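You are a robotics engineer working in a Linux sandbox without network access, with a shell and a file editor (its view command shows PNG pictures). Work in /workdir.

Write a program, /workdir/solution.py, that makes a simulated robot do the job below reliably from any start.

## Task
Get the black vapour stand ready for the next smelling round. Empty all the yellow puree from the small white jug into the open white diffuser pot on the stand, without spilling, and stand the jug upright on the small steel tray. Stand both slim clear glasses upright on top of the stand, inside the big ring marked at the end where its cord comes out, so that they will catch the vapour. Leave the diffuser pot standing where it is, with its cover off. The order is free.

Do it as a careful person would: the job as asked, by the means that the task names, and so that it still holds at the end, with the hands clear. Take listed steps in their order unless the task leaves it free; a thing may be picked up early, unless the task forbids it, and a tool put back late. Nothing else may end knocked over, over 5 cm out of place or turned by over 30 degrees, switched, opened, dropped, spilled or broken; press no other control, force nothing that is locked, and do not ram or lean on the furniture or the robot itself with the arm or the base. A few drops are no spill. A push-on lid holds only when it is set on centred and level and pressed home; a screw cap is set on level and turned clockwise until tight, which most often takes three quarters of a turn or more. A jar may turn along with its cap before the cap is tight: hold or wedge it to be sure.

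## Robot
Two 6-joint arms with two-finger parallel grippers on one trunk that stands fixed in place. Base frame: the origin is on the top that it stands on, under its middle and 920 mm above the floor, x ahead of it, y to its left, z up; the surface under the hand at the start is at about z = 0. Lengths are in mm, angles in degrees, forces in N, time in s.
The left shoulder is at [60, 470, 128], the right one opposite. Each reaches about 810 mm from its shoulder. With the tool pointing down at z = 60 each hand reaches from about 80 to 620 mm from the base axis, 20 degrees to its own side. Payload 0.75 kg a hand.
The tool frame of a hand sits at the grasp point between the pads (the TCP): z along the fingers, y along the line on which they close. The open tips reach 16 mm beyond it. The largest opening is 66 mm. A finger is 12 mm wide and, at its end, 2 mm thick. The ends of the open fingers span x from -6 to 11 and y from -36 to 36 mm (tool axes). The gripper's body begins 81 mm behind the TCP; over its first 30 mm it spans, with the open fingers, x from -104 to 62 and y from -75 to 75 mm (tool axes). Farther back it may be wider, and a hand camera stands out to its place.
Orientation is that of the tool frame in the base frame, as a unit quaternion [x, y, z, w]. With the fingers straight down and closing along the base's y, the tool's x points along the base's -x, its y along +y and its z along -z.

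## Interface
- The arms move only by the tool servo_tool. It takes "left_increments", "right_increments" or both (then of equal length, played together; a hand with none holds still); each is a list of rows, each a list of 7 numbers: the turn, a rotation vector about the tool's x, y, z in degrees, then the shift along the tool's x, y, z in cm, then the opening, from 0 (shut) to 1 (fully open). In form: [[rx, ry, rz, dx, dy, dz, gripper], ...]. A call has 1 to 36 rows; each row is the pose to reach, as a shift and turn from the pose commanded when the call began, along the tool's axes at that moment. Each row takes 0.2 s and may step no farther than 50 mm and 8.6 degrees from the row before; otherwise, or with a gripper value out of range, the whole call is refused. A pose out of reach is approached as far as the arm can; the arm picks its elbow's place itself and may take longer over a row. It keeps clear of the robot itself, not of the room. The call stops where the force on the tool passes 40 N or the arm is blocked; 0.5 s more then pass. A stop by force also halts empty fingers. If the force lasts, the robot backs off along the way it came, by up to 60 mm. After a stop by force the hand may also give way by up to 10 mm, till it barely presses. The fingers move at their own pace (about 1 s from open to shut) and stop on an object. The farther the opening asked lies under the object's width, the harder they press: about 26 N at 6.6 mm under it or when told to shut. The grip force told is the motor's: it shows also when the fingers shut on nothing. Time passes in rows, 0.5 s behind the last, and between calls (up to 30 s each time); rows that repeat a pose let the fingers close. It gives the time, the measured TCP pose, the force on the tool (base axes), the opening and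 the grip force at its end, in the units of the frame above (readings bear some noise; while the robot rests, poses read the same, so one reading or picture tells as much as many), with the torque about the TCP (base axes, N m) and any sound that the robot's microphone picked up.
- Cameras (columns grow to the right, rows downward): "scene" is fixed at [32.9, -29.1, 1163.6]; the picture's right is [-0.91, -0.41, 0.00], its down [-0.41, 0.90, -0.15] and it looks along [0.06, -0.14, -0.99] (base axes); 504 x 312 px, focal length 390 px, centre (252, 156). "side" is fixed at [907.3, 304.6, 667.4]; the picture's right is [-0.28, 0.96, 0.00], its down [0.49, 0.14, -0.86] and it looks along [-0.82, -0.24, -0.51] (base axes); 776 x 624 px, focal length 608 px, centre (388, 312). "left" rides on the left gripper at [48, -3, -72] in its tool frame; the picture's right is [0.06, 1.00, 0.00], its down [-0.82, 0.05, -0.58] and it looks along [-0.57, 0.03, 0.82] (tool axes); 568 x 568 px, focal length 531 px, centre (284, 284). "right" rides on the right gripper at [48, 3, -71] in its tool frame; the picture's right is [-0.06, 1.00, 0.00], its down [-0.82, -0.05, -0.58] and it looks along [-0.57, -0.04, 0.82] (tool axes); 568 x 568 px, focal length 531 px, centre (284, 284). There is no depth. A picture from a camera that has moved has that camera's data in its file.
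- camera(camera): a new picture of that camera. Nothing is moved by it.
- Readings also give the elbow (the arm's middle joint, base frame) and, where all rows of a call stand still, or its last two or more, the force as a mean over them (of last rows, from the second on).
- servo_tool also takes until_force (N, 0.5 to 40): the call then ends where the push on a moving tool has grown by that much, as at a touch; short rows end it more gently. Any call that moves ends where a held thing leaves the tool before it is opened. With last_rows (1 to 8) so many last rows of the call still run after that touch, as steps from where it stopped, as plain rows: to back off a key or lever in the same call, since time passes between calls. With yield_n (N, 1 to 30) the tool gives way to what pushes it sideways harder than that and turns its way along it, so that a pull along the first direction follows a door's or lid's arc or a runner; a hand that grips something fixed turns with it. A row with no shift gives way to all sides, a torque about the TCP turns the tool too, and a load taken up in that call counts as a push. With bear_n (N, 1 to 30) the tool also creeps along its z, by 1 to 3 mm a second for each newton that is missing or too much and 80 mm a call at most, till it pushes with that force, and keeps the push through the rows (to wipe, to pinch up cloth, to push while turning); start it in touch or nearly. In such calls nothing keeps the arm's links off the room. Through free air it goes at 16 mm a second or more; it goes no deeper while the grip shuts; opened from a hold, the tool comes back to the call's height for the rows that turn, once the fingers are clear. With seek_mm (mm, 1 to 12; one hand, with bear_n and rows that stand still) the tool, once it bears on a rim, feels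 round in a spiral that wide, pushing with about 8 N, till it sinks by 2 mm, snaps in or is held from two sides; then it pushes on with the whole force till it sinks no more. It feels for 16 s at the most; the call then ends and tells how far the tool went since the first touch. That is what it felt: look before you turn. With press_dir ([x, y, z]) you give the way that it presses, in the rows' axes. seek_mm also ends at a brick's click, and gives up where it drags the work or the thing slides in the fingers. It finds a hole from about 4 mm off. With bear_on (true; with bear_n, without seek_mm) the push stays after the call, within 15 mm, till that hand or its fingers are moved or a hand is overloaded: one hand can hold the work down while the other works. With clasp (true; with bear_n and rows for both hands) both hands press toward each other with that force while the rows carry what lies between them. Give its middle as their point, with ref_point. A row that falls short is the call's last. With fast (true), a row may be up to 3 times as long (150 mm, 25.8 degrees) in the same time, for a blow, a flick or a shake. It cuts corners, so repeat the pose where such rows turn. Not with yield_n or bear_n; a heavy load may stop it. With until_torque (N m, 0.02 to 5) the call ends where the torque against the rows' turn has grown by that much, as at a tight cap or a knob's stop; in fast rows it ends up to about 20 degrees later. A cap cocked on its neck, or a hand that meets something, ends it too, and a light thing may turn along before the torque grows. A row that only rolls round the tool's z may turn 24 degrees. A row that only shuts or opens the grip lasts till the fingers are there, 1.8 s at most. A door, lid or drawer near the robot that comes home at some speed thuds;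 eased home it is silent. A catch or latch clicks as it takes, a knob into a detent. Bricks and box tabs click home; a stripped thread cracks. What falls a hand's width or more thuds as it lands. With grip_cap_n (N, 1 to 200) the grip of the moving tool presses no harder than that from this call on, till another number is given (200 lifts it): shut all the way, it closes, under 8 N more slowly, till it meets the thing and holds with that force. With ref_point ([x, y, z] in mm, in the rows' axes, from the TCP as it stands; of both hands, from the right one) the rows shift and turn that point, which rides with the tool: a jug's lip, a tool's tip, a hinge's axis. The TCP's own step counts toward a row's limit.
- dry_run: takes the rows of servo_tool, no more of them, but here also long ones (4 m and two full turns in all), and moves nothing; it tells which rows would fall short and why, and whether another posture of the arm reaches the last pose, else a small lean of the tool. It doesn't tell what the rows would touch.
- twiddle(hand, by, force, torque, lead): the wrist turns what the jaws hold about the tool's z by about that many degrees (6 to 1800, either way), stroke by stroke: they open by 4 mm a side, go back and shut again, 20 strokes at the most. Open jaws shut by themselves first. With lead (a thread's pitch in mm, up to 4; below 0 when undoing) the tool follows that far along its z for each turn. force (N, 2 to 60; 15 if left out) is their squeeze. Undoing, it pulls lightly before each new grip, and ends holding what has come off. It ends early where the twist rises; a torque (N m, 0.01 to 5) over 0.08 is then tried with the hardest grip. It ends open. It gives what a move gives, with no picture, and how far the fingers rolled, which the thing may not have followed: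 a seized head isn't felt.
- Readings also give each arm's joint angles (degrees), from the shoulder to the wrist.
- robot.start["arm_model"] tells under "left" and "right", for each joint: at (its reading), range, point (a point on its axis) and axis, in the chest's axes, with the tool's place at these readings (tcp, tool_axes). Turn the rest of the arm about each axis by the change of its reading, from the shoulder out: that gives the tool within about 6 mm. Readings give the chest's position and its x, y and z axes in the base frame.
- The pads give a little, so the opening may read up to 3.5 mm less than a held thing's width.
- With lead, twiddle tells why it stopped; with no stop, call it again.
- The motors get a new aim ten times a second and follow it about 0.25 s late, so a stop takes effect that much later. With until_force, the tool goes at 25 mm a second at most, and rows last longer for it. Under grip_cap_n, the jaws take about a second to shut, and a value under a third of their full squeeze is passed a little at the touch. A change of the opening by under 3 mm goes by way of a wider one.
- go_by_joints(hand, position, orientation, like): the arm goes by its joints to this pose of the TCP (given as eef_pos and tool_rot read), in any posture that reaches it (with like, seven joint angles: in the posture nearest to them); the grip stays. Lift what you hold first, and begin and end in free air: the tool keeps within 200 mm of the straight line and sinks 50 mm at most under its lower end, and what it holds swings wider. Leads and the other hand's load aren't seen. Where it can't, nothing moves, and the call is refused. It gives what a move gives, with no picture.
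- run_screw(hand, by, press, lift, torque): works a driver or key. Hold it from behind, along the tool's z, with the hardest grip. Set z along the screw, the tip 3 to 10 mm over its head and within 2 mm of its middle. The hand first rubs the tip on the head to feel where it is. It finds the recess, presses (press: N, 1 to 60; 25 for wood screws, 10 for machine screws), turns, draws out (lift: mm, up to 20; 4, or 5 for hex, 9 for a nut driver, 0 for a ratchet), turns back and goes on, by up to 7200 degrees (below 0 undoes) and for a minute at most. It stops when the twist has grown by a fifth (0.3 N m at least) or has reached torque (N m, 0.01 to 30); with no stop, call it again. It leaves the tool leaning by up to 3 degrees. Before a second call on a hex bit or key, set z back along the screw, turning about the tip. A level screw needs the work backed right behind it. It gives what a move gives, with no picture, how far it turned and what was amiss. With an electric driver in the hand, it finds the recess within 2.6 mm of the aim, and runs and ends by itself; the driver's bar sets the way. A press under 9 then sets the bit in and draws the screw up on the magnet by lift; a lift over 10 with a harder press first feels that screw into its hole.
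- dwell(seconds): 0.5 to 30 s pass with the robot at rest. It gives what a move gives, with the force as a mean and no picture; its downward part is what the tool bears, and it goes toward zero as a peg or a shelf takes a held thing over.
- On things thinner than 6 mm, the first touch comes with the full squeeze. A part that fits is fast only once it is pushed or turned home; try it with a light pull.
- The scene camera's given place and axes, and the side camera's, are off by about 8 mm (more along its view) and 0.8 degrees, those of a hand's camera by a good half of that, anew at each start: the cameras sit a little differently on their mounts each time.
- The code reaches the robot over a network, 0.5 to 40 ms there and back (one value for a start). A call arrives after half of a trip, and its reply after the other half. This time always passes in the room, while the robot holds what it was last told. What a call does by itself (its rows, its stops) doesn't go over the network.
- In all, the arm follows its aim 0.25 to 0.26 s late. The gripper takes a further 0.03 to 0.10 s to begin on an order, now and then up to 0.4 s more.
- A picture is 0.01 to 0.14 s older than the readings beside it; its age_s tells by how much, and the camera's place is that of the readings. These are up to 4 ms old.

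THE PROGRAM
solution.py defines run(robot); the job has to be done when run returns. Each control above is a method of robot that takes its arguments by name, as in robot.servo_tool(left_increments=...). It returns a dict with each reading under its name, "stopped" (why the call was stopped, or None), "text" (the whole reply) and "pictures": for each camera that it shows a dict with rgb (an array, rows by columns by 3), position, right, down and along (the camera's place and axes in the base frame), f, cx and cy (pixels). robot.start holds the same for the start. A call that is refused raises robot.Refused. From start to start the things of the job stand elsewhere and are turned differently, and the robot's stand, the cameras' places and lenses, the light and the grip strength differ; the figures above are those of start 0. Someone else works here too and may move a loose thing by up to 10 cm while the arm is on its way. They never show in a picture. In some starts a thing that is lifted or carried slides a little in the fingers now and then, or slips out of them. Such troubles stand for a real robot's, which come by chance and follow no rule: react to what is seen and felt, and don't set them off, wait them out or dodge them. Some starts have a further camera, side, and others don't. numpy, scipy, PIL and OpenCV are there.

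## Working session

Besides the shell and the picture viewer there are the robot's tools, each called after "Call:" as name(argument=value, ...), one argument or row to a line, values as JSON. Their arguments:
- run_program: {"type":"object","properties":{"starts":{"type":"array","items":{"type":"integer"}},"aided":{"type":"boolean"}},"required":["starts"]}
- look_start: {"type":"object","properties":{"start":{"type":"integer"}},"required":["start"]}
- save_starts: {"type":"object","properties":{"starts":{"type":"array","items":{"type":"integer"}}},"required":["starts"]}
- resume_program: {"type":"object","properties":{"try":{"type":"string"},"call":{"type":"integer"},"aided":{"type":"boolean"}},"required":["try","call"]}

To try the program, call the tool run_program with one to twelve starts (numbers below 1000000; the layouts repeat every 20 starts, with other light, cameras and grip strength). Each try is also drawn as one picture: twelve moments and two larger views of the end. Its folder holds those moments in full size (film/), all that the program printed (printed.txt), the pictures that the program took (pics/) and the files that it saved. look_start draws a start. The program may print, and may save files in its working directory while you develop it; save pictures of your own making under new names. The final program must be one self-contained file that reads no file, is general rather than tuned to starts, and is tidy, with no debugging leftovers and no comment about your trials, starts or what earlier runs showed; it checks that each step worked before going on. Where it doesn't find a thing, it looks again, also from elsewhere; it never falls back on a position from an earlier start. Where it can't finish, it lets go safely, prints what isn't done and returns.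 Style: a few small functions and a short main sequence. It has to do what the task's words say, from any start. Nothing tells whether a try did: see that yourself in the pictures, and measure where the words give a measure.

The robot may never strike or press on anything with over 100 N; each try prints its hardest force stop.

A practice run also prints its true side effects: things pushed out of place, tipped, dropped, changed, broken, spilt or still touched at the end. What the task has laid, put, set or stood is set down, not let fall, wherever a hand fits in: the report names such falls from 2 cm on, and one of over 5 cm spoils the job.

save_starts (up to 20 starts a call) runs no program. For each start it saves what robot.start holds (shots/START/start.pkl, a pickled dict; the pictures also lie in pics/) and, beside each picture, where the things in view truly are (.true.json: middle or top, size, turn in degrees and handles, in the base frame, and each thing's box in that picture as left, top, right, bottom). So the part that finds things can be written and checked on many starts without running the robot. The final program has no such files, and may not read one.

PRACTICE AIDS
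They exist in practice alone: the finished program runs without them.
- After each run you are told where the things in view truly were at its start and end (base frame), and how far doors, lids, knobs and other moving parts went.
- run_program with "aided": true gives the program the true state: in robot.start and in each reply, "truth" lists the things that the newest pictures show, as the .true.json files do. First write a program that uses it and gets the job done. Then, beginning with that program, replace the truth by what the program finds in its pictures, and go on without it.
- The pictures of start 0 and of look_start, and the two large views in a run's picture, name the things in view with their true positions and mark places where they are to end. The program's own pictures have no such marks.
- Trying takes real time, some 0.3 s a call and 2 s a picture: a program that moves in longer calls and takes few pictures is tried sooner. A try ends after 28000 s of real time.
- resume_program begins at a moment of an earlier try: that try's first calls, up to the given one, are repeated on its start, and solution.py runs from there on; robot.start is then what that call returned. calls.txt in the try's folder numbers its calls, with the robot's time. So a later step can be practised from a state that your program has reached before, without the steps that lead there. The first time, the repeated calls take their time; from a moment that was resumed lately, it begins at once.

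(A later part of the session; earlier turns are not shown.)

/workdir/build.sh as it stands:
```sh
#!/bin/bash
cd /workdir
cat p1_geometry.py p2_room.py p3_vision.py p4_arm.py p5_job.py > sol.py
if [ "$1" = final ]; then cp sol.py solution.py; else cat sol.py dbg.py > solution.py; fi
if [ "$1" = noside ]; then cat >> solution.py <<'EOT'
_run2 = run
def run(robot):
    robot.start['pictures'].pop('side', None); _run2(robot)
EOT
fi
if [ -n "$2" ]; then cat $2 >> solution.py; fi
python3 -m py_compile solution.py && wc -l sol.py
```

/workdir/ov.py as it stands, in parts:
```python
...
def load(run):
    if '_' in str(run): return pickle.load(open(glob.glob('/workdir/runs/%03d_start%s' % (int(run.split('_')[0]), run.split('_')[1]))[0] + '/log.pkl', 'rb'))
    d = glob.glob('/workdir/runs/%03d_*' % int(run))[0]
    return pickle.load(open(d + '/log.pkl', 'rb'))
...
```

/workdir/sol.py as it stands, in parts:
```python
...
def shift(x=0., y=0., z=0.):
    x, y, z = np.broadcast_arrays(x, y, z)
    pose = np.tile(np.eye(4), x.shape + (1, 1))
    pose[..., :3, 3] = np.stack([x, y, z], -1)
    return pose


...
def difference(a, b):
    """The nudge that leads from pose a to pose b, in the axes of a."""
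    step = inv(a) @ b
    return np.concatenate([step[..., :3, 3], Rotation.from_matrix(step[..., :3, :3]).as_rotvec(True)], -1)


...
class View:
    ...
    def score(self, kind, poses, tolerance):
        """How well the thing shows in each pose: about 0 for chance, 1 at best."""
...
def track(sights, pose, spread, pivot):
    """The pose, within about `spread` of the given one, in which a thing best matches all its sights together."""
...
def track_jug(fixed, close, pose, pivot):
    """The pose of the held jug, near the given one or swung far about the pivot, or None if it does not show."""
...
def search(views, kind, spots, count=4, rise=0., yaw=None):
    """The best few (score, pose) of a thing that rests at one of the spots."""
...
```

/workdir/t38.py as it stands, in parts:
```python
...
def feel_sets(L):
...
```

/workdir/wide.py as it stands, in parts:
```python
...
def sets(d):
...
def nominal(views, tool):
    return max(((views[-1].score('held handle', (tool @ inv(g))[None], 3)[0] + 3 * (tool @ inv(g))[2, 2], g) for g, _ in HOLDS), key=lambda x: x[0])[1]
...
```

```bash
cd /workdir && cat > t41.py <<'EOF'
import glob, re
rows = []
for f in sorted(glob.glob('runs/*/printed.txt')):
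    L = [re.sub(' +', ' ', l) for l in open(f)]
    for i, l in enumerate(L):
        m = re.search(r'> grasp (\w+) jug .*?\) \((-?[\d.]+) (-?[\d.]+) ([\d.]+) y(-?\d+) t([\d.]+)\)', l)
        if not m or float(m[4]) > 80: continue
        w, tr, inh, fe, sights, errs = [], None, None, None, [], []
        lifted = False
        for k in L[i + 1:i + 60]:
            if '> lift' in k: lifted = True
            if not lifted and 'refine' in k and 'handle' in k: sights.append(re.search(r'-> \[([\d.]+) \(\S+ \S+ (\S+)', k).groups())
            if 'jaws w' in k and float(k.split('jaws w ')[1].split()[0]) < 20: w.append(k.split('jaws w ')[1].split()[0])
            if lifted and 'slide to' in k and len(errs) < 2: w.append(k.split()[-1]); errs.append(re.search(r'err \[(.*?)\]', k)[1].split()[2])
            if lifted and 'TRUTH milk' in k and tr is None: tr = k.split()[-1]
            if lifted and 'INHAND' in k and inh is None: inh = re.search(r'INHAND \[(.*?)\]', k)[1]
            if lifted and 'feel grip' in k: fe = re.search(r'grip \[(.*?)\]', k)[1] + ' ' + k.split()[-1]; break
        print(f.split('/')[1][:3], f.split('start')[1].split('/')[0].rjust(3), m[1][0], 'z', m[4], 'y', m[5].rjust(3), 'p%.0f' % (float(m[6]) - 90), 'sight', [s[1] for s in sights], 'w', ' '.join(w), 'sag', ' '.join(errs), '| tilt', tr, '| inh', inh, '| feel', fe)
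EOF
python3 t41.py | tail -75
```

```text
008   1 r z 67.7 y -90 p30 sight ['0.0'] w 11.5 10.3 10.3 sag -9.8 -12.7 | tilt 7 | inh None | feel None
009   2 r z 67.7 y -90 p30 sight ['0.0', '0.0', '0.0'] w  sag  | tilt None | inh None | feel None
009   2 r z 67.7 y -90 p30 sight ['0.0', '0.0', '0.0'] w  sag  | tilt None | inh None | feel None
009   2 r z 67.7 y -90 p30 sight ['0.0', '0.0', '0.0'] w  sag  | tilt None | inh None | feel None
009   2 r z 67.7 y -90 p30 sight ['0.0', '0.0', '0.0'] w  sag  | tilt None | inh None | feel None
009   2 r z 67.7 y -90 p30 sight ['0.0', '0.0'] w  sag  | tilt None | inh None | feel None
009   2 r z 67.7 y -90 p30 sight ['0.0'] w 34.7 34.7 sag -19.8 -20.7 | tilt None | inh None | feel None
009   3 r z 67.7 y -90 p30 sight ['0.0', '0.0', '0.0'] w 13.1 10.2 10.2 sag -7.7 -9.8 | tilt 10 | inh None | feel None
009   3 r z 67.7 y -90 p30 sight ['0.0', '0.0'] w 13.1 10.2 10.2 sag -7.7 -9.8 | tilt 10 | inh None | feel None
009   3 r z 67.7 y -90 p30 sight [] w  sag  | tilt None | inh None | feel None
009   4 r z 67.7 y -90 p30 sight ['0.0', '0.0', '0.0'] w  sag  | tilt None | inh None | feel None
009   4 r z 67.7 y -90 p30 sight ['0.0', '0.0', '0.0'] w  sag  | tilt None | inh None | feel None
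009   4 r z 67.7 y -90 p30 sight ['0.0', '0.0', '0.0'] w  sag  | tilt None | inh None | feel None
009   4 r z 67.7 y -90 p30 sight ['0.0', '0.0', '0.0'] w  sag  | tilt None | inh None | feel None
009   4 r z 67.7 y -90 p30 sight ['0.0', '0.0', '0.0', '0.0'] w  sag  | tilt None | inh None | feel None
009   4 r z 67.7 y -90 p30 sight ['0.0', '0.0'] w  sag  | tilt None | inh None | feel None
009   5 r z 67.7 y -90 p30 sight ['0.0', '0.0', '0.0'] w  sag  | tilt None | inh None | feel None
009   5 r z 67.7 y -90 p30 sight ['0.0', '0.0', '0.0'] w  sag  | tilt None | inh None | feel None
009   5 r z 67.7 y -90 p30 sight ['0.0', '0.0', '0.0'] w  sag  | tilt None | inh None | feel None
009   5 r z 67.7 y -90 p30 sight ['0.0', '0.0', '0.0'] w  sag  | tilt None | inh None | feel None
009   5 r z 67.7 y -90 p30 sight ['0.0', '0.0'] w  sag  | tilt None | inh None | feel None
009   5 r z 67.7 y -90 p30 sight ['0.0'] w 35.1 35.1 sag -16.5 -16.8 | tilt None | inh None | feel None
010  22 r z 67.7 y -90 p30 sight ['-3.5', '-2.6'] w 10.7 9.4 9.3 sag -10.3 -12.7 | tilt 9 | inh None | feel -69.1 -1.4 76.9 t9.3)
010  24 r z 67.7 y -90 p30 sight ['1.7', '0.9'] w 14.0 10.4 10.3 sag -14.6 -17.1 | tilt 10 | inh None | feel -73.6 -7.5 70.1 t7.3)
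010  25 r z 67.7 y -90 p30 sight ['-0.7', '-1.1'] w 11.9 10.8 10.8 sag -9.7 -11.6 | tilt 5 | inh None | feel -67.2 -1.8 80.3 t15.4)
010   6 r z 67.8 y -90 p38 sight ['0.6', '-0.1'] w 14.7 11.5 11.5 sag -3.3 -5.4 | tilt 12 | inh None | feel -75.1 -9.3 73.2 t4.8)
010   8 r z 67.8 y -90 p38 sight ['-0.1', '-0.9'] w 14.5 11.0 10.9 sag -9.7 -11.9 | tilt 15 | inh None | feel -75.1 -5.9 75.2 t3.8)
010   8 r z 67.7 y  90 p30 sight ['3.3', '2.6'] w 11.1 9.7 9.6 sag -23.9 -25.3 | tilt 5 | inh None | feel -70.2 5.5 69.4 t0.2)
011  25 r z 66.2 y -90 p30 sight ['-0.5', '-0.5'] w 11.3 10.0 9.9 sag -9.9 -11.5 | tilt 8 | inh None | feel -69.4 1.1 67.7 t7.8)
011   7 l z 66.6 y -90 p16 sight ['-1.4', '-2.3'] w 8.8 8.3 8.3 sag -4.9 -6.3 | tilt 3 | inh None | feel -69.2 1. 63.6 t4.5)
011   8 r z 66.5 y -90 p23 sight ['-0.6', '-0.0'] w 9.7 9.3 9.2 sag -9.2 -11.2 | tilt 6 | inh None | feel -69.2 -1.6 66.4 t5.8)
011   9 r z 66.5 y  90 p23 sight ['-1.8', '-1.5', '-2.3'] w 0.0 sag  | tilt None | inh None | feel None
011   9 r z 66.5 y  90 p23 sight ['-2.3', '-1.5', '-1.9'] w 0.0 sag  | tilt None | inh None | feel None
011   9 r z 66.5 y  90 p23 sight ['-1.9', '-1.6', '-1.8'] w 0.0 sag  | tilt None | inh None | feel None
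011   9 r z 66.5 y  90 p23 sight ['-1.8', '-1.6', '-1.8'] w 0.0 sag  | tilt None | inh None | feel None
011   9 r z 66.5 y  90 p23 sight ['-1.8', '-1.4'] w 0.2 sag  | tilt None | inh None | feel None
011   9 r z 66.2 y -90 p30 sight ['-2.2', '-1.9'] w 10.9 9.5 9.5 sag -5.3 -7. | tilt 8 | inh None | feel -71.3 2.1 65.9 t7.9)
015  11 r z 66.6 y  90 p16 sight ['-3.3', '-3.6'] w 9.3 8.9 8.8 sag -8.1 -10.8 | tilt 6 | inh None | feel -68.4 0.7 66.3 t6.0)
015  12 r z 66.2 y  90 p30 sight ['-0.7', '-1.4'] w 11.2 9.8 9.6 sag -16.8 -19.5 | tilt 6 | inh None | feel -69.8 -0.5 64.  t7.2)
015  12 r z 66.2 y  90 p30 sight ['-1.4', '-1.4'] w 11.6 9.8 9.6 sag -16.2 -19.3 | tilt 6 | inh None | feel -69.4 0.3 62.  t7.4)
015  12 r z 66.2 y  90 p30 sight ['-1.2', '-1.2'] w 11.0 9.6 9.6 sag -16.8 -18.7 | tilt 6 | inh None | feel -68.8 1.8 64.3 t7.6)
015  13 r z 66.5 y -90 p23 sight ['-1.2', '-1.3'] w 9.5 9.1 9.0 sag -1.8 -3.7 | tilt 4 | inh None | feel -69.9 -1.1 66.2 t5.1)
015  14 r z 66.6 y -90 p16 sight ['-0.6', '0.1'] w 8.5 8.4 8.4 sag -8.2 -10.4 | tilt 3 | inh None | feel -68.7 1.1 68.3 t5.8)
015   8 r z 66.5 y -90 p23 sight ['-0.9', '-0.0'] w 9.7 9.2 9.2 sag -9.6 -11.4 | tilt 6 | inh None | feel -68.8 -2.1 68.6 t5.1)
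015   9 r z 66.6 y -90 p16 sight ['-1.7', '-1.6'] w 9.5 8.6 8.6 sag -7.5 -11.8 | tilt 2 | inh None | feel -69.4 -0.3 64.6 t2.2)
016  12 r z 66.2 y  90 p30 sight ['-1.4', '-1.6'] w 11.7 9.6 9.6 sag -16.4 -19.2 | tilt 6 | inh None | feel -68. -0.4 64.  t6.8)
016  15 r z 66.6 y  90 p16 sight ['-1.3', '-1.6'] w 9.1 8.6 8.6 sag -5.7 -7.9 | tilt 4 | inh None | feel -69.1 -1.6 64.6 t4.3)
016  16 r z 66.5 y  90 p23 sight ['-2.3', '-1.3'] w 11.3 9.6 9.6 sag -15. -19.1 | tilt 6 | inh None | feel -68.4 -2.2 65.5 t5.5)
016  17 r z 66.2 y -90 p30 sight ['-0.9', '-1.1'] w 11.2 9.7 9.6 sag -11.5 -13.7 | tilt 13 | inh None | feel -68.8 -2. 63.9 t12.4)
016  18 r z 66.6 y -90 p16 sight ['-0.5', '0.0'] w 9.2 8.9 8.9 sag -8.4 -12.2 | tilt 4 | inh None | feel -70.4 1.6 65.1 t6.5)
016  19 r z 66.6 y -90 p16 sight ['-3.2', '-2.4'] w 10.0 9.2 9.2 sag -4.3 -5.6 | tilt 4 | inh None | feel -70.1 -0. 66.9 t2.2)
017  44 r z 66.6 y -90 p16 sight ['-2.0', '-1.8'] w 10.2 8.6 8.7 sag -14.2 -16.2 | tilt 5 | inh None | feel -69.6 -1.1 66.4 t6.1)
017  45 r z 66.5 y -90 p23 sight ['-1.6', '-0.7'] w 10.6 8.9 8.9 sag -9.7 -11. | tilt 8 | inh None | feel -69.1 0.9 64.9 t4.6)
017  47 l z 66.0 y -90 p38 sight ['-0.8', '-1.4'] w 15.6 10.3 10.1 sag -9.6 -14.4 | tilt 16 | inh None | feel -69.8 -3.6 61.4 t17.1)
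017  50 r z 66.6 y -90 p16 sight ['-1.4', '-1.6'] w 9.8 8.5 8.1 sag -8.6 -10.8 | tilt 7 | inh None | feel -69. 1.7 63.3 t8.1)
017  53 r z 66.2 y -90 p30 sight ['-1.2', '-1.1'] w 12.2 9.2 9.2 sag -8.7 -10.6 | tilt 14 | inh None | feel -69.9 -1.2 64.2 t14.0)
017  56 r z 66.5 y  90 p23 sight ['-3.7', '-2.5'] w 10.3 9.4 9.4 sag -15.8 -17.2 | tilt 4 | inh None | feel -68.2 -1. 65.5 t4.0)
023 126 r z 66.0 y -90 p38 sight ['-1.3', '-0.5'] w 15.4 10.1 sag -5.4 | tilt None | inh None | feel None
025  12 r z 62.4 y  90 p28 sight ['-0.2', '-1.0'] w 12.4 9.5 9.5 sag -16.9 -19.6 | tilt 7 | inh -1.5 -4.1 -3.1 17.1 47. 6.3 | feel -69.2 -1.9 64.2 t6.4)
025 126 r z 66.1 y -90 p16 sight ['-1.9', '-0.8'] w 8.7 8.2 8.2 sag -6.8 -11.6 | tilt 2 | inh  3.5 3.8 -4.2 18.5 -49.7 -1.  | feel -70.4 0.5 66.  t1.9)
025  37 r z 62.4 y -90 p28 sight ['-2.0', '-1.5'] w 11.4 9.1 9.1 sag -12.5 -15.8 | tilt 11 | inh  -0.3 2.8 -8. 15.3 -49.1 3.3 | feel -68.5 2.5 60.  t13.2)
025  47 l z 64.2 y -90 p22 sight ['-0.6', '-0.5'] w 9.8 8.7 8.2 sag -11.3 -13.8 | tilt 9 | inh  1.4 0.9 -5.7 18.8 -50.5 -1.3 | feel -70.1 3.3 61.9 t7.3)
035 212 r z 62.4 y  90 p28 sight ['-0.5', '-1.5'] w 11.8 9.4 9.4 sag -16.1 -19.2 | tilt 6 | inh -0.5 -3.7 -3.1 16. 47.7 6.8 | feel -68.3 -1.1 63.4 t5.0)
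041   1 r z 66.1 y -90 p16 sight ['-2.6', '-1.7'] w 8.7 8.6 8.6 15.3 8.0 sag -9.3 -12.4 | tilt 29 | inh  -8.3 0.9 -2.7 28. -41. -2.7 | feel -67.4 0.5 58.7 t27.7)
041   1 r z 66.1 y -90 p16 sight ['0.7', '-1.7'] w 8.9 8.9 8.9 sag -3.9 -6.5 | tilt 2 | inh  2.1 3.9 -4.6 16. -49.6 -0.6 | feel -67.9 1.7 65.3 t4.0)
041  14 r z 66.1 y -90 p16 sight ['-1.2', '-0.6'] w 8.6 8.3 8.5 14.9 8.1 sag -8.1 -10.4 | tilt 27 | inh  -5.9 1.6 5. 28.2 -40.8 5.9 | feel -67.9 -2. 57.9 t29.6)
041  14 r z 66.1 y -90 p16 sight ['-1.7', '-0.8'] w 8.5 8.5 8.5 sag -8.3 -10.7 | tilt 4 | inh  1.3 3.4 2.9 16.8 -49.1 4.9 | feel -69.5 -0.5 63.4 t8.1)
041   5 r z 64.2 y -90 p22 sight ['-1.2', '-1.7'] w 11.3 9.3 9.3 15.3 9.6 sag -9.1 -11.4 | tilt 25 | inh  -4.4 -0.5 2.1 26.6 -43.8 15.2 | feel -70.6 -2.2 64.6 t24.0)
041   5 r z 64.2 y -90 p22 sight ['-3.0', '-1.0'] w 9.6 8.9 8.9 sag -8.8 -11.2 | tilt 4 | inh  1.9 2.1 -6.4 16.8 -50.4 1.4 | feel -68.5 6.1 64.9 t3.7)
041   7 l z 66.1 y -90 p16 sight ['-1.5', '-2.5'] w 9.6 8.4 8.4 18.5 8.8 sag -9.2 -12. | tilt 31 | inh  -6.7 -3.1 10.5 31. -42.6 18.6 | feel -72. 3.3 54.3 t32.1)
041   7 l z 66.1 y -90 p16 sight ['-1.9', '-1.8'] w 9.1 8.6 8.6 sag -9.9 -13. | tilt 1 | inh  2.2 1.1 -7.1 19. -50.9 -3.1 | feel -67.8 1.3 60.9 t6.0)
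041   7 l z 66.1 y -90 p16 sight ['-1.7', '-1.1'] w 8.6 8.4 8.4 sag -9.1 -12.9 | tilt 1 | inh  2.8 3.8 -6.3 18.3 -48.9 -1.8 | feel -69.6 3.4 62.5 t2.7)
044 216 r z 64.2 y  90 p22 sight ['1.2', '0.6'] w 11.0 9.3 9.2 sag -15.6 -18.2 | tilt 7 | inh  0. -0.4 -2.6 20.2 51.2 5.2 | feel -70.1 -2.5 64.1 t7.7)
044 216 l z 62.4 y  90 p28 sight ['0.1', '-0.0'] w 11.4 9.6 8.4 sag -20.2 -32.9 | tilt 39 | inh -6.4 -2.9 -2.3 24.7 36.8 21.6 | feel -68.3 -2.5 59.5 t33.9)
```

```bash
cd /workdir && python3 t38.py 44_216 > /tmp/o.txt; cat /tmp/o.txt; python3 t38.py 44_216 $(awk '{print $2}' /tmp/o.txt | sed -n '1p;3p;4p;6p') > /dev/null
```

```text
44_216 28 tilt 3 near [0.56 0.48 0.35] far [0.56 0.48 0.35] prior [0.18 0.07 0.19] moves 9 9
44_216 31 tilt 2 near [0.45 0.65 0.22] far [0.44 0.65 0.23] prior [0.21 0.57 0.31] moves 1 1
44_216 36 tilt 45 near [0.46 0.27 0.28] far [0.43 0.23 0.33] prior [0.18 0.11 0.26] moves 3 3
44_216 39 tilt 58 near [0.37 0.25 0.31] far [0.37 0.06 0.39] prior [0.36 0.18 0.28] moves 3 8
44_216 42 tilt 2 near [0.64 0.53 0.42] far [0.64 0.53 0.44] prior [0.4  0.2  0.25] moves 6 6
44_216 57 tilt 2 near [0.09 0.16 0.28] far [ 0.55 -0.03  0.24] prior [-0.   -0.07  0.18] moves 21 41
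44_216 60 tilt 22 near [0.58 0.1  0.24] far [0.56 0.13 0.23] prior [ 0.11 -0.14  0.22] moves 13 13
44_216 63 tilt 28 near [0.59 0.29 0.22] far [0.59 0.28 0.2 ] prior [0.6  0.25 0.2 ] moves 1 6
```

View /workdir/v/ov.png

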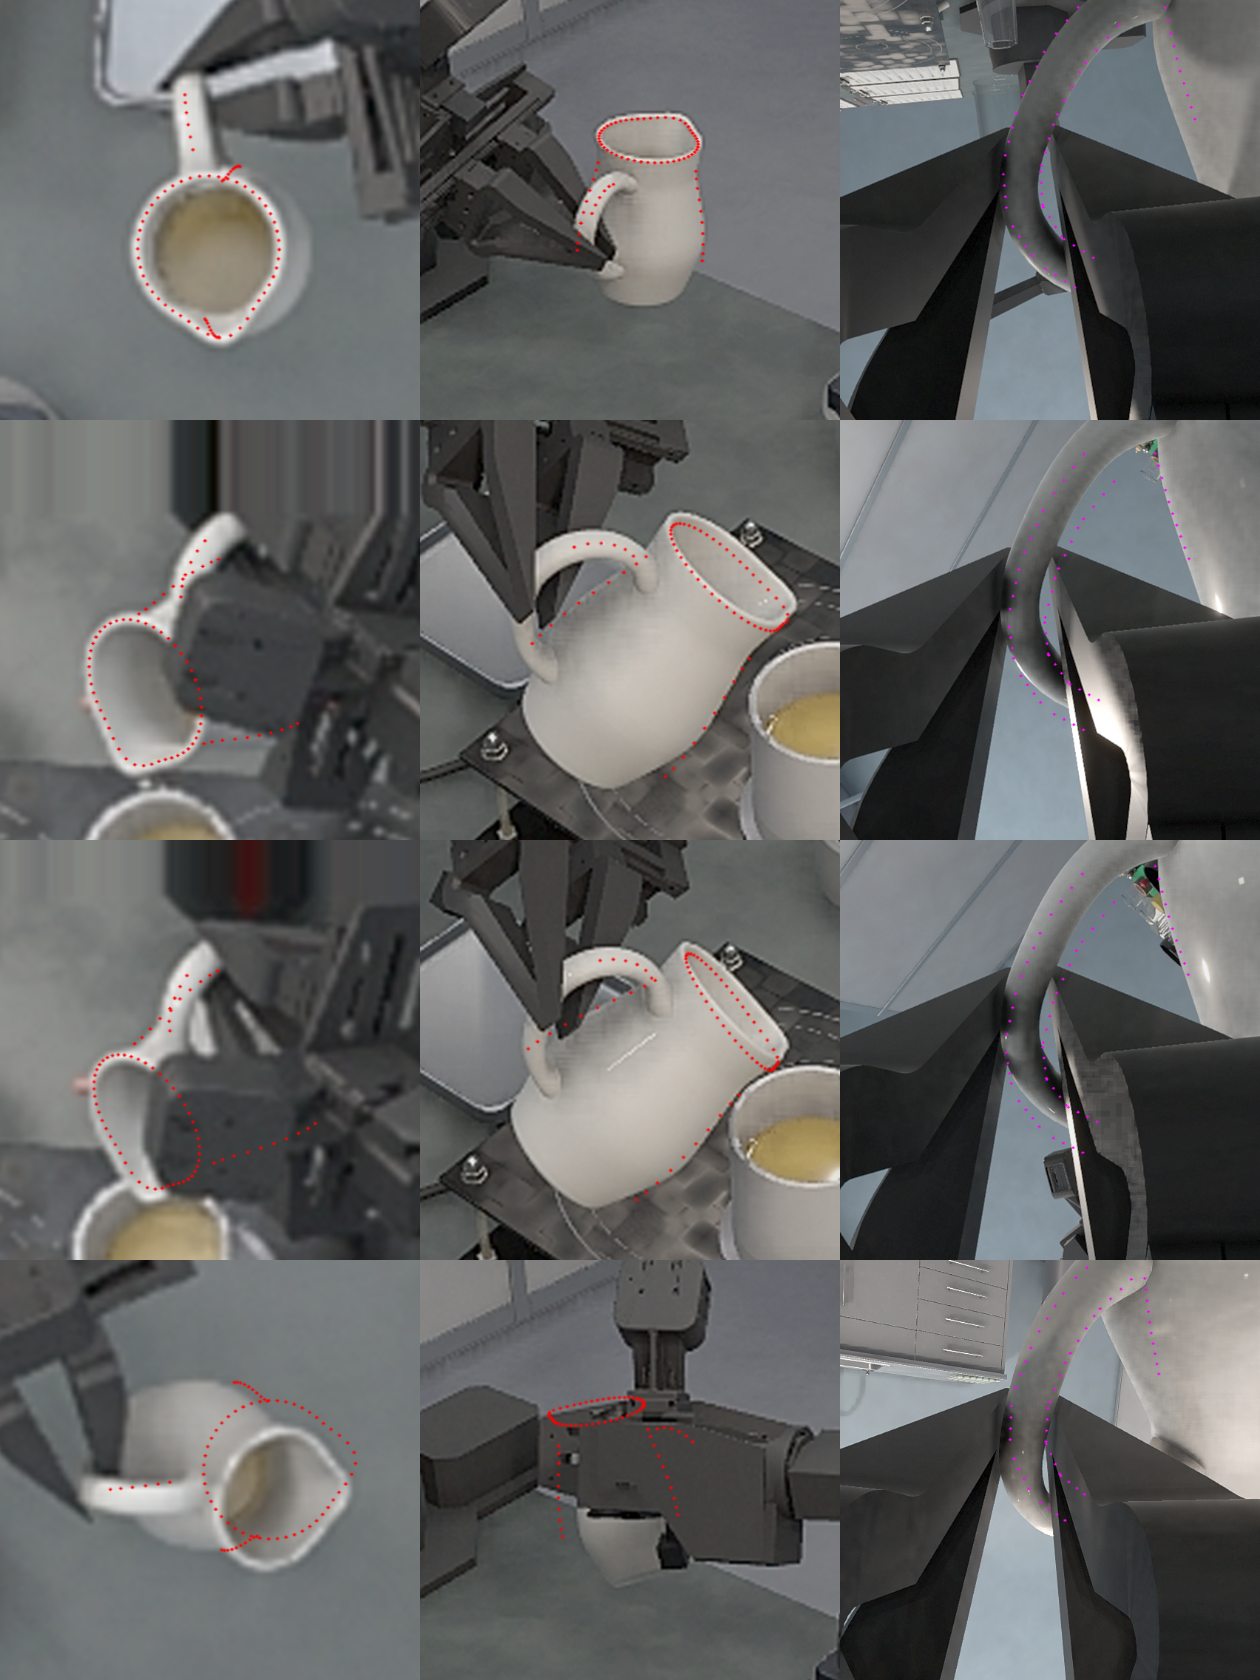

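```bash
cd /workdir && cat > gather.py <<'EOF'
# collect the held-jug picture sets of all runs: groups of (views, tool, grip) per hold
import sys, glob
from t38 import *
from wide import sets, nominal
def groups():
    for d in sorted(glob.glob('runs/02[6-9]_*')):
        try: S = list(sets(d))
        except FileNotFoundError: continue
        grip = nominal(*S[0])
        yield d[-3:], [(v, t, grip) for v, t in S[:5]]
    for run in ('41_1', '41_5', '41_7', '41_14', '44_216'):
        L = load(run); G, last = [], None
        for n, views, grip, tool in feel_sets(L):
            if last is not None and n - last > 7: yield '%s@%d' % (run, G0), G; G = []
            if not G: G0 = n
            G.append((views, tool, grip)); last = n
        yield '%s@%d' % (run, G0), G
if __name__ == '__main__':
    out = {}
    for tag, G in groups():
        out[tag] = []
        grip = G[0][2]
        for views, tool, g in G:
            pose, pivot = tool @ inv(grip), shift(*grip[:3, 3])
            seen = track_jug(views[:-1], views[-1], pose, pivot)
            alone = track([(views[-1], 'held handle')], pose, np.array([1.5, 3, 6, 8, 6, 6]), pivot)
            sc = views[-1].score('held handle', alone[None], .5)[0]
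            if seen is not None: grip = inv(seen) @ tool
            for v in views: v.maps.clear()
            out[tag].append(dict(close=views[-1], tool=tool, grip=grip, alone=sc))
            print(tag, 'seen' if seen is not None else 'UNSEEN', 'alone %.2f moves %.0f' % (sc, norm(difference(pose, alone)[3:])), 'swing %.0f' % norm(difference(G[0][2], grip)[3:]), flush=True)
    pickle.dump({k: [dict(light=r['close'].light, clear=r['close'].clear, rel=inv(r['close'].pose) @ r['tool'] @ inv(r['grip']), f=r['close'].f, centre=r['close'].centre, alone=r['alone']) for r in v] for k, v in out.items()}, open('close.pkl', 'wb'))
EOF
time python3 gather.py | awk '{printf "%s%s", ($1!=p? "\n" $1 ": ":" | "), $2 " " $4 " m" $6 " s" $8; p=$1}'
```

```text
200: seen 0.43 m3 s8 | seen 0.45 m2 s12 | seen 0.47 m4 s16 | seen 0.48 m5 s15 | seen 0.41 m3 s13
201: seen 0.47 m3 s3 | seen 0.49 m4 s3 | seen 0.46 m3 s4 | seen 0.50 m4 s5 | seen 0.49 m4 s3
202: seen 0.46 m6 s4 | seen 0.46 m4 s6 | seen 0.48 m4 s7 | seen 0.49 m4 s6 | seen 0.46 m4 s9
203: seen 0.50 m5 s2 | seen 0.45 m3 s15 | seen 0.39 m7 s7 | seen 0.46 m5 s2 | seen 0.48 m5 s10
204: seen 0.45 m5 s6 | seen 0.46 m5 s7 | seen 0.44 m2 s9 | seen 0.46 m3 s9 | seen 0.45 m5 s7
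205: seen 0.50 m7 s9 | seen 0.51 m5 s10 | seen 0.49 m5 s14 | seen 0.51 m8 s12 | seen 0.51 m3 s11
206: seen 0.52 m5 s3 | seen 0.49 m7 s5 | seen 0.48 m2 s2 | seen 0.52 m3 s5 | seen 0.52 m5 s6
207: seen 0.54 m6 s9 | seen 0.49 m7 s7 | seen 0.47 m6 s9 | seen 0.45 m6 s12 | seen 0.45 m2 s10
208: seen 0.48 m4 s5 | seen 0.47 m5 s8 | seen 0.47 m6 s8 | seen 0.48 m4 s7 | seen 0.50 m2 s7
209: seen 0.49 m5 s4 | seen 0.45 m6 s5 | seen 0.43 m5 s10 | seen 0.51 m10 s14 | seen 0.47 m10 s12
210: seen 0.45 m6 s4 | seen 0.45 m1 s13 | seen 0.45 m6 s5 | seen 0.48 m2 s3 | seen 0.48 m4 s10
211: seen 0.47 m5 s4 | seen 0.48 m6 s6 | seen 0.47 m6 s5 | seen 0.51 m2 s7 | seen 0.42 m1 s14
212: UNSEEN 0.23 m6 s0 | seen 0.27 m12 s26 | UNSEEN 0.42 m14 s26 | seen 0.46 m13 s39 | UNSEEN 0.39 m4 s39
214: seen 0.47 m4 s3 | seen 0.45 m1 s2 | seen 0.47 m4 s3 | seen 0.51 m4 s2 | seen 0.49 m1 s3
215: seen 0.52 m8 s6 | seen 0.54 m11 s9 | seen 0.49 m10 s10 | seen 0.45 m5 s9 | seen 0.52 m4 s9
41_1@30: seen 0.39 m12 s27 | seen 0.40 m10 s29
41_1@43: seen 0.47 m5 s3 | seen 0.47 m2 s4 | seen 0.52 m5 s4 | seen 0.54 m5 s5 | seen 0.41 m4 s3
41_5@28: seen 0.40 m19 s26 | seen 0.42 m9 s29
41_5@41: seen 0.49 m5 s4 | seen 0.48 m3 s9 | seen 0.48 m8 s12 | seen 0.49 m10 s6 | seen 0.49 m1 s9
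41_7@33: seen 0.29 m18 s37 | seen 0.34 m14 s34
41_7@46: seen 0.44 m5 s8 | seen 0.43 m2 s6 | seen 0.42 m5 s8 | seen 0.41 m3 s5 | seen 0.45 m6 s7
41_7@70: seen 0.42 m3 s5 | seen 0.46 m6 s4 | seen 0.43 m4 s8 | seen 0.42 m6 s6 | seen 0.46 m7 s6
41_14@29: seen 0.38 m14 s27 | seen 0.42 m5 s29
41_14@42: seen 0.47 m2 s6 | seen 0.48 m3 s5 | seen 0.44 m5 s4 | seen 0.50 m6 s4 | seen 0.45 m4 s5
44_216@28: seen 0.45 m9 s9 | seen 0.45 m6 s9 | seen 0.45 m6 s12 | UNSEEN 0.49 m8 s12 | seen 0.45 m3 s13
44_216@57: seen 0.29 m6 s41 | seen 0.34 m8 s41 | seen 0.38 m12 s42
real	3m30.910s
user	3m26.026s
sys	0m18.675s
```

```bash
cd /workdir && cat mkres.py; awk '$1>=221 && $1<=228' runs/044_start216/calls.txt | cut -c1-200; for f in runs/0{25,35,41,44}_*/printed.txt; do sed -E 's/ +/ /g' $f | awk '/> set_down/{last=""} /slide to/{prev=last; last=$0} /> let_go/{p=1; pre=prev " // " last} p&&/jaws w 3/{q=1} q&&/slide to/{print pre; print "     " $0; p=0;q=0} /jaws w 6/{p=0}' | sed -E 's/[0-9]+ [0-9]+ #[0-9]+ slide to//g' | cut -c1-170; done
```

```text
"""mkres.py RUN_START VIEWNO 'python code using cell, arm' -> solution.py that resumes with the logged state"""
import sys, pickle, numpy as np
run, start = sys.argv[1].split('_')
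log = pickle.load(open(f'runs/{int(run):03d}_start{start}/log.pkl', 'rb'))
v = log['views'][int(sys.argv[2])]
def r(a): return 'np.array(%s)' % np.round(a, 6).tolist()
code = open('sol.py').read() + open('dbg.py').read()
code += '''
def run(robot):
    pics = robot.start.get('pictures') or {}
    for c in %r: pics.setdefault(c, None)
    robot.start['pictures'] = pics
    cell = Cell(robot)
    cell.errors = {%s}
    cell.things = {%s}
    cell.margin, cell.overview = 25, [cell.view(c) for c in cell.fixed]
    arm = None
    for held, grip, pose in [%s]:
        arm = min(cell.arms, key=lambda a: apart(a.pose(), pose))
        arm.held, arm.grip, arm.opening = held, grip, 0.
        arm.errand = held, pose
    try:
%s
    except Exception: print(_tb.format_exc()[-900:])
    _say('END', _f(cell.things)); print('=' * 2600)
    _pickle.dump(dict(views=_S['views'], errors=cell.errors, things=cell.things), open('log.pkl', 'wb'))
''' % ([c for c in log['errors'] if c in ('scene', 'side')], ', '.join('%r: %s' % (k, r(e)) for k, e in log['errors'].items()),
       ', '.join('%r: %s' % (k, r(e)) for k, e in v['things'].items()),
       ', '.join('(%r, %s, %s)' % (h, r(g), r(p)) for h, g, p in v['held']),
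       '\n'.join('        ' + l for l in sys.argv[3].split('\n')))
open('solution.py', 'w').write(code)
221 296.5 s servo_tool
222 297.4 s servo_tool
223 298.3 s servo_tool
224 301.2 s servo_tool
225 302.5 s servo_tool
226 304.6 s servo_tool
227 306.5 s servo_tool
228 307.2 s servo_tool
  [ 254.6 -251.2 64.9] err [-0.6 1.5 0.5] F [-0.9, -0.4, 9.2] w 9.2 //   [ 254.6 -251.2 60.9] err [-0.2 2.1 3.1] F [-0.9, -1.4, 12.3] w 9.2
       [ 181.4 -255.1 96. ] err [ 1.7 -4.4 -6.7] F [1.8, -0.5, -11.9] w 32.9
  [ 134.9 -301.1 123. ] err [0.6 1.2 0.8] F [0.0, 0.8, 7.4] w 33.3 //   [ 134.9 -300.7 88. ] err [-0.4 0. 1.1] F [1.3, 0.1, 7.7] w 33.3
       [ 118.5 -199.7 166.3] err [ 1. -1.8 -11. ] F [0.7, 0.0, -8.7] w 33.4
  [ 242.9 -192.6 70.2] err [ 0.1 -2.1 -3.4] F [-0.3, -6.7, 5.6] w 7.8 //   [ 242.9 -192.6 66.2] err [ 0.1 -1.4 -0.8] F [-1.5, -7.8, 10.9] w 7.6
       [ 168.3 -221.5 72.9] err [-0.8 0.6 -7.4] F [-1.3, 9.3, -12.5] w 32.6
  [199. -68.8 66.3] err [-0. -0.1 -1.9] F [-3.9, -5.3, 9.9] w 9.0 //   [199. -68.8 62.3] err [-0.1 0.7 1.6] F [-2.7, -5.6, 12.2] w 9.0
       [ 192.1 -143.3 90. ] err [ -1. 0.5 -10.6] F [4.9, 8.0, -11.1] w 33.0
  [ 34.4 204.1 123. ] err [-0.1 0.6 0.6] F [1.3, -0.7, 7.2] w 33.0 //   [ 34.3 204.5 88. ] err [ 0. -0.7 1. ] F [0.1, -0.4, 6.8] w 33.0
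       [ 47.2 203.1 168.4] err [ 0.2 2. -11.9] F [-0.6, -2.3, -8.6] w 33.0
  [-185.7 298.4 70.5] err [-0.1 0.7 -1.4] F [-2.0, 1.1, 3.7] w 8.2 //   [-185.7 298.4 66.5] err [-0.7 0.1 0.3] F [0.0, 1.2, 10.1] w 8.2
       [-113.2 282.2 94.7] err [-0.8 4. -7.5] F [-1.5, 1.3, -10.9] w 33.0
  [ -23.2 -180.5 84.4] err [-1.1 -0.5 3.3] F [2.1, -1.6, 12.9] w 8.0 //   [ -8.6 -212.6 54.8] err [-2.8 5.7 5. ] F [0.9, 9.0, 11.0] w 12.1
       [ 65. -197.6 81.4] err [-2.7 -2. -2.6] F [-7.9, -10.2, 4.3] w 33.2
  [ 207.1 -264.1 69.6] err [0.2 0.2 0.2] F [-2.0, 2.9, 6.7] w 8.4 //   [ 207.1 -264.1 65.6] err [0.4 1.5 3.2] F [-3.1, 0.9, 13.5] w 8.0
       [ 129.8 -262.6 87.7] err [ 3. -2.7 -5.3] F [3.4, -2.6, -9.3] w 33.2
  [ 11.1 -190.1 87.5] err [-0.2 -0.4 1.3] F [0.0, -3.1, 12.5] w 8.0 //   [ 16.4 -226.2 56.2] err [0.5 5.9 4.1] F [2.9, 8.7, 11.3] w 11.6
       [ 93.9 -229.5 80.1] err [-2.8 -3. -1.8] F [-7.1, -5.1, 0.7] w 33.4
  [ 218.8 -170.4 72.1] err [ 0.7 -1.6 -3.2] F [-0.4, -5.5, 6.9] w 8.2 //   [ 218.8 -170.4 68.1] err [ 0.6 -0.5 -1. ] F [-2.2, -7.5, 12.7] w 8.2
       [ 153.2 -212.9 83.2] err [ 0.6 0.5 -6.3] F [-1.9, 8.0, -12.8] w 33.1
  [ 60.9 -203.3 54.8] err [0.7 0.5 4.2] F [1.7, -4.4, 17.2] w 9.6 //   [ 52.7 -200.5 57.4] err [ 4.3 -1.7 0.6] F [9.1, -4.2, 11.1] w 10.2
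       [ -8.3 -245.4 74.3] err [ 2.8 -1.7 -6.6] F [2.7, 1.2, -8.8] w 33.0
  [ 218.9 -165.9 65.7] err [-1.2 0.4 -0.4] F [-3.2, -3.3, 10.8] w 8.5 //   [ 218.9 -165.9 61.7] err [-1. 1.4 2.7] F [-3.1, -5.4, 16.5] w 8.3
       [ 160.2 -216.3 84.1] err [ 0. 0.2 -5.1] F [-1.2, 8.4, -12.1] w 33.3
  [ 34. 205.9 123. ] err [-0.3 0.9 1.9] F [-0.8, -1.2, 6.7] w 33.0 //   [ 33.4 202.3 88. ] err [-0. 0.2 1.2] F [-0.4, -1.3, 7.4] w 33.0
       [ 45.9 201.6 168.8] err [ 0.5 2.2 -11. ] F [0.5, -1.0, -8.9] w 33.4
  [ 44.2 226.4 96.1] err [ 0.6 -1.7 2.1] F [3.1, -3.6, 10.6] w 8.8 //   [ 74. 189.7 55.1] err [-3.9 2.5 4.4] F [-9.8, 8.8, 19.1] w 14.6
       [145.8 208.2 79.9] err [-2.5 1.2 -3.4] F [-9.7, 5.8, 4.0] w 32.6
  [139.2 178.1 59.6] err [-1.1 0.8 -2.3] F [-5.2, 4.6, 4.3] w 8.6 //   [139.2 178.1 55.6] err [-0.2 0.3 0.9] F [-4.8, 5.8, 11.2] w 8.6
       [177.9 245.7 75.3] err [-4.3 0.5 -6.5] F [-3.4, -1.2, -11.6] w 33.2
  [-175.5 295.3 64.7] err [-0.2 0.8 -0. ] F [0.3, -1.8, 8.1] w 8.2 //   [-175.5 295.3 60.7] err [-0.3 -0.4 2.5] F [3.8, 0.0, 14.7] w 8.2
       [-99.9 281. 84.5] err [-0.7 4.4 -6.2] F [-2.1, 1.8, -11.2] w 33.4
  [114.7 -85.3 64. ] err [ 0. 0.4 -1.3] F [-0.8, -3.0, 7.2] w 8.3 //   [114.7 -85.3 60. ] err [0.2 0.7 1.7] F [-0.7, -4.3, 11.3] w 8.3
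       [ 155.3 -151.3 79.8] err [-0.2 0.5 -8.6] F [6.6, 7.7, -11.4] w 33.6
  [ 99.4 -97.5 88. ] err [-0.8 0.1 3.7] F [-1.2, 1.8, 7.6] w 32.9 //   [ 99.4 -97.5 88. ] err [0.2 0.9 1.3] F [-0.7, 1.7, 8.0] w 32.9
       [ 56.8 -129.4 164.6] err [ -1.7 -3.2 -15.7] F [-0.9, 0.8, -9.5] w 33.1
  [ 109.2 -241.6 92.1] err [-1.7 0.2 -7.8] F [-1.7, 9.7, 7.2] w 7.8 //   [ 97.3 -214.7 56.5] err [-2.3 -3.7 2.4] F [1.1, -21.3, 4.0] w 9.7
       [ 112.6 -142.9 78.9] err [ -1.4 2.8 -30.4] F [1.4, -16.4, -8.2] w 33.8
```

```bash
cd /workdir && ./build.sh debug && python3 mkres.py 44_216 63 "
def tr(tag):
    for c in ('side', 'scene', 'left'): r = robot.camera(camera=c)
    t = [t for t in r['truth'] if t['name'] == 'milk jug']
    _say(tag, t and (t[0]['centre'], t[0].get('yaw'), t[0].get('tilt')), _p(arm.pose()), arm.read('wrist_force'), arm.read('grip_width'))
arm = cell.arms[1]; arm.command = shift(z=-2.4) @ arm.command
tr('drawn')
arm.jaws(.5); tr('open')
way = way_in(arm.pose())
for p in line(arm.pose(), way[2], 14): arm.slide(p, 10); tr('back')
"
```

```text
1340 sol.py
```

Call:
resume_program(
  try="044_start216",
  call=224,
  aided=true,
)

```text
start 216: the program ran to its end; ended at 309 s after 33 calls; force stops 0; side effects: milk jug tipped; milk jug is still touched; picture: runs/045_start216/film.png
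truly, at the start (base frame, mm): milk jug middle [111.0, -120.0, 50.0], turned 14.0 degrees; mist diffuser middle [327.0, 182.0, 114.0], turned -27.0 degrees; catch tray top [260.0, -110.0, 4.0], turned -90.0 degrees; aroma glass middle [80.0, 84.0, 49.0], turned 53.0 degrees; second vapour ring top [296.0, 123.0, 75.0], turned -90.0 degrees; aroma glass middle [129.0, 240.0, 49.0], turned 16.0 degrees; black photo camera middle [275.0, -468.0, 56.0], turned -165.0 degrees; diffuser cover middle [480.0, 430.0, 52.0], turned -90.0 degrees; black vapour stand middle [296.0, 230.0, 43.0], turned -90.0 degrees; water test tube middle [591.0, 459.0, 54.0], turned -92.0 degrees; water test tube middle [590.0, 432.0, 54.0], turned -92.0 degrees; pear juice test tube middle [592.0, 487.0, 54.0], turned -92.0 degrees; water test tube middle [606.0, -451.0, 54.0], turned -91.0 degrees; water test tube middle [607.0, -424.0, 54.0], turned -91.0 degrees; black vapour stand cord middle [456.0, -386.0, -48.0]; lime syrup test tube middle [614.0, 458.0, 54.0], turned -92.0 degrees
truly, at the end (base frame, mm): milk jug middle [134.0, -189.0, 38.0], turned 151.0 degrees; mist diffuser middle [327.0, 182.0, 114.0], turned -27.0 degrees; catch tray top [260.0, -110.0, 4.0], turned -90.0 degrees; aroma glass middle [80.0, 84.0, 49.0], turned 53.0 degrees; second vapour ring top [296.0, 123.0, 75.0], turned -90.0 degrees; aroma glass middle [129.0, 240.0, 49.0], turned 16.0 degrees; grinder catch tray middle [260.0, -110.0, 7.0], turned -90.0 degrees; black photo camera middle [275.0, -468.0, 56.0], turned -165.0 degrees; water test tube middle [606.0, -451.0, 54.0], turned -91.0 degrees; water test tube middle [607.0, -424.0, 54.0], turned -91.0 degrees; black vapour stand cord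 middle [456.0, -386.0, -48.0]; pear juice test tube middle [607.0, -396.0, 54.0], turned -91.0 degrees; black vapour stand middle [296.0, 230.0, 43.0], turned -90.0 degrees; lime syrup test tube middle [629.0, -452.0, 54.0], turned -91.0 degrees; lime syrup test tube middle [629.0, -424.0, 54.0], turned -91.0 degrees; cherry juice test tube middle [630.0, -397.0, 54.0], turned -91.0 degrees
=====================================================================================================================================================================================================================================================================================================================================================================================================================================================================================================================================================================================================================================================================================================================================================================================================================================================================================================================================================================================================================================================================================================================================================================================================================================================================================================================================================================================================================================================================================================================================================================================================================================================================================================================================================================================================================================================================================================================================================================================================================================================================================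==============================================================================================================================================================================================================================================================================================================================================================================================================================================================================================================
```

```bash
cd /workdir && grep -E "drawn|open|back" runs/045_start216/printed.txt | cut -c1-170; python3 - <<'EOF'
import glob, cv2, numpy as np, os
fs = sorted(glob.glob('/workdir/runs/045_start216/pics/*.png'), key=lambda f: int(os.path.basename(f).split('_')[0]))
rows = []
for cam, box in (('scene', (200, 120, 340, 260)), ('left', (0, 0, 568, 568))):
    g = [f for f in fs if cam in f][-8:][:5]
    rows.append(np.hstack([cv2.resize((255 * (cv2.imread(f)[box[1]:box[3], box[0]:box[2]] / 255.) ** .7).astype(np.uint8), (300, 300), interpolation=cv2.INTER_CUBIC) for f in g]))
cv2.imwrite('/workdir/v/ov.png', np.vstack(rows))
EOF
```

```text
  301  259 #2  drawn ([142.0, -226.0, 50.0], 163.0, 0) (94.3 -218.4 58.4 y39 t104.5) [1.0, -20.4, 3.6] 9.6
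  303  262 #3  open ([142.0, -226.0, 50.0], 162.0, 0) (93.8 -215.1 52.3 y44 t105.3) [-0.4, 0.4, 4.6] 32.6
  304  266 #4  back ([128.0, -215.0, 48.0], 139.0, 27) (94.6 -198.3 34.1 y53 t107.4) [0.8, -19.0, -4.8] 32.6
  305  272 #5  back ([126.0, -207.0, 45.0], 140.0, 36) (97.1 -184.6 33.5 y55 t108.0) [0.8, -17.9, -6.2] 32.6
  306  275 #6  back ([124.0, -199.0, 41.0], 135.0, 45) (100.6 -170.9 32.4 y56 t108.5) [1.6, -18.0, -8.9] 32.6
  307  278 #7  back ([129.0, -193.0, 39.0], 141.0, 49) (105.3 -159.2 35.2 y57 t108.6) [1.8, -16.0, -10.1] 32.7
  308  280 #8  back ([131.0, -192.0, 39.0], 144.0, 51) (107.3 -147.5 39.9 y56 t108.7) [2.7, -16.4, -8.3] 32.7
  309  283 #9  back ([134.0, -189.0, 38.0], 151.0, 53) (110.5 -135.5 44.5 y57 t108.6) [2.1, -16.4, -9.3] 32.7
```

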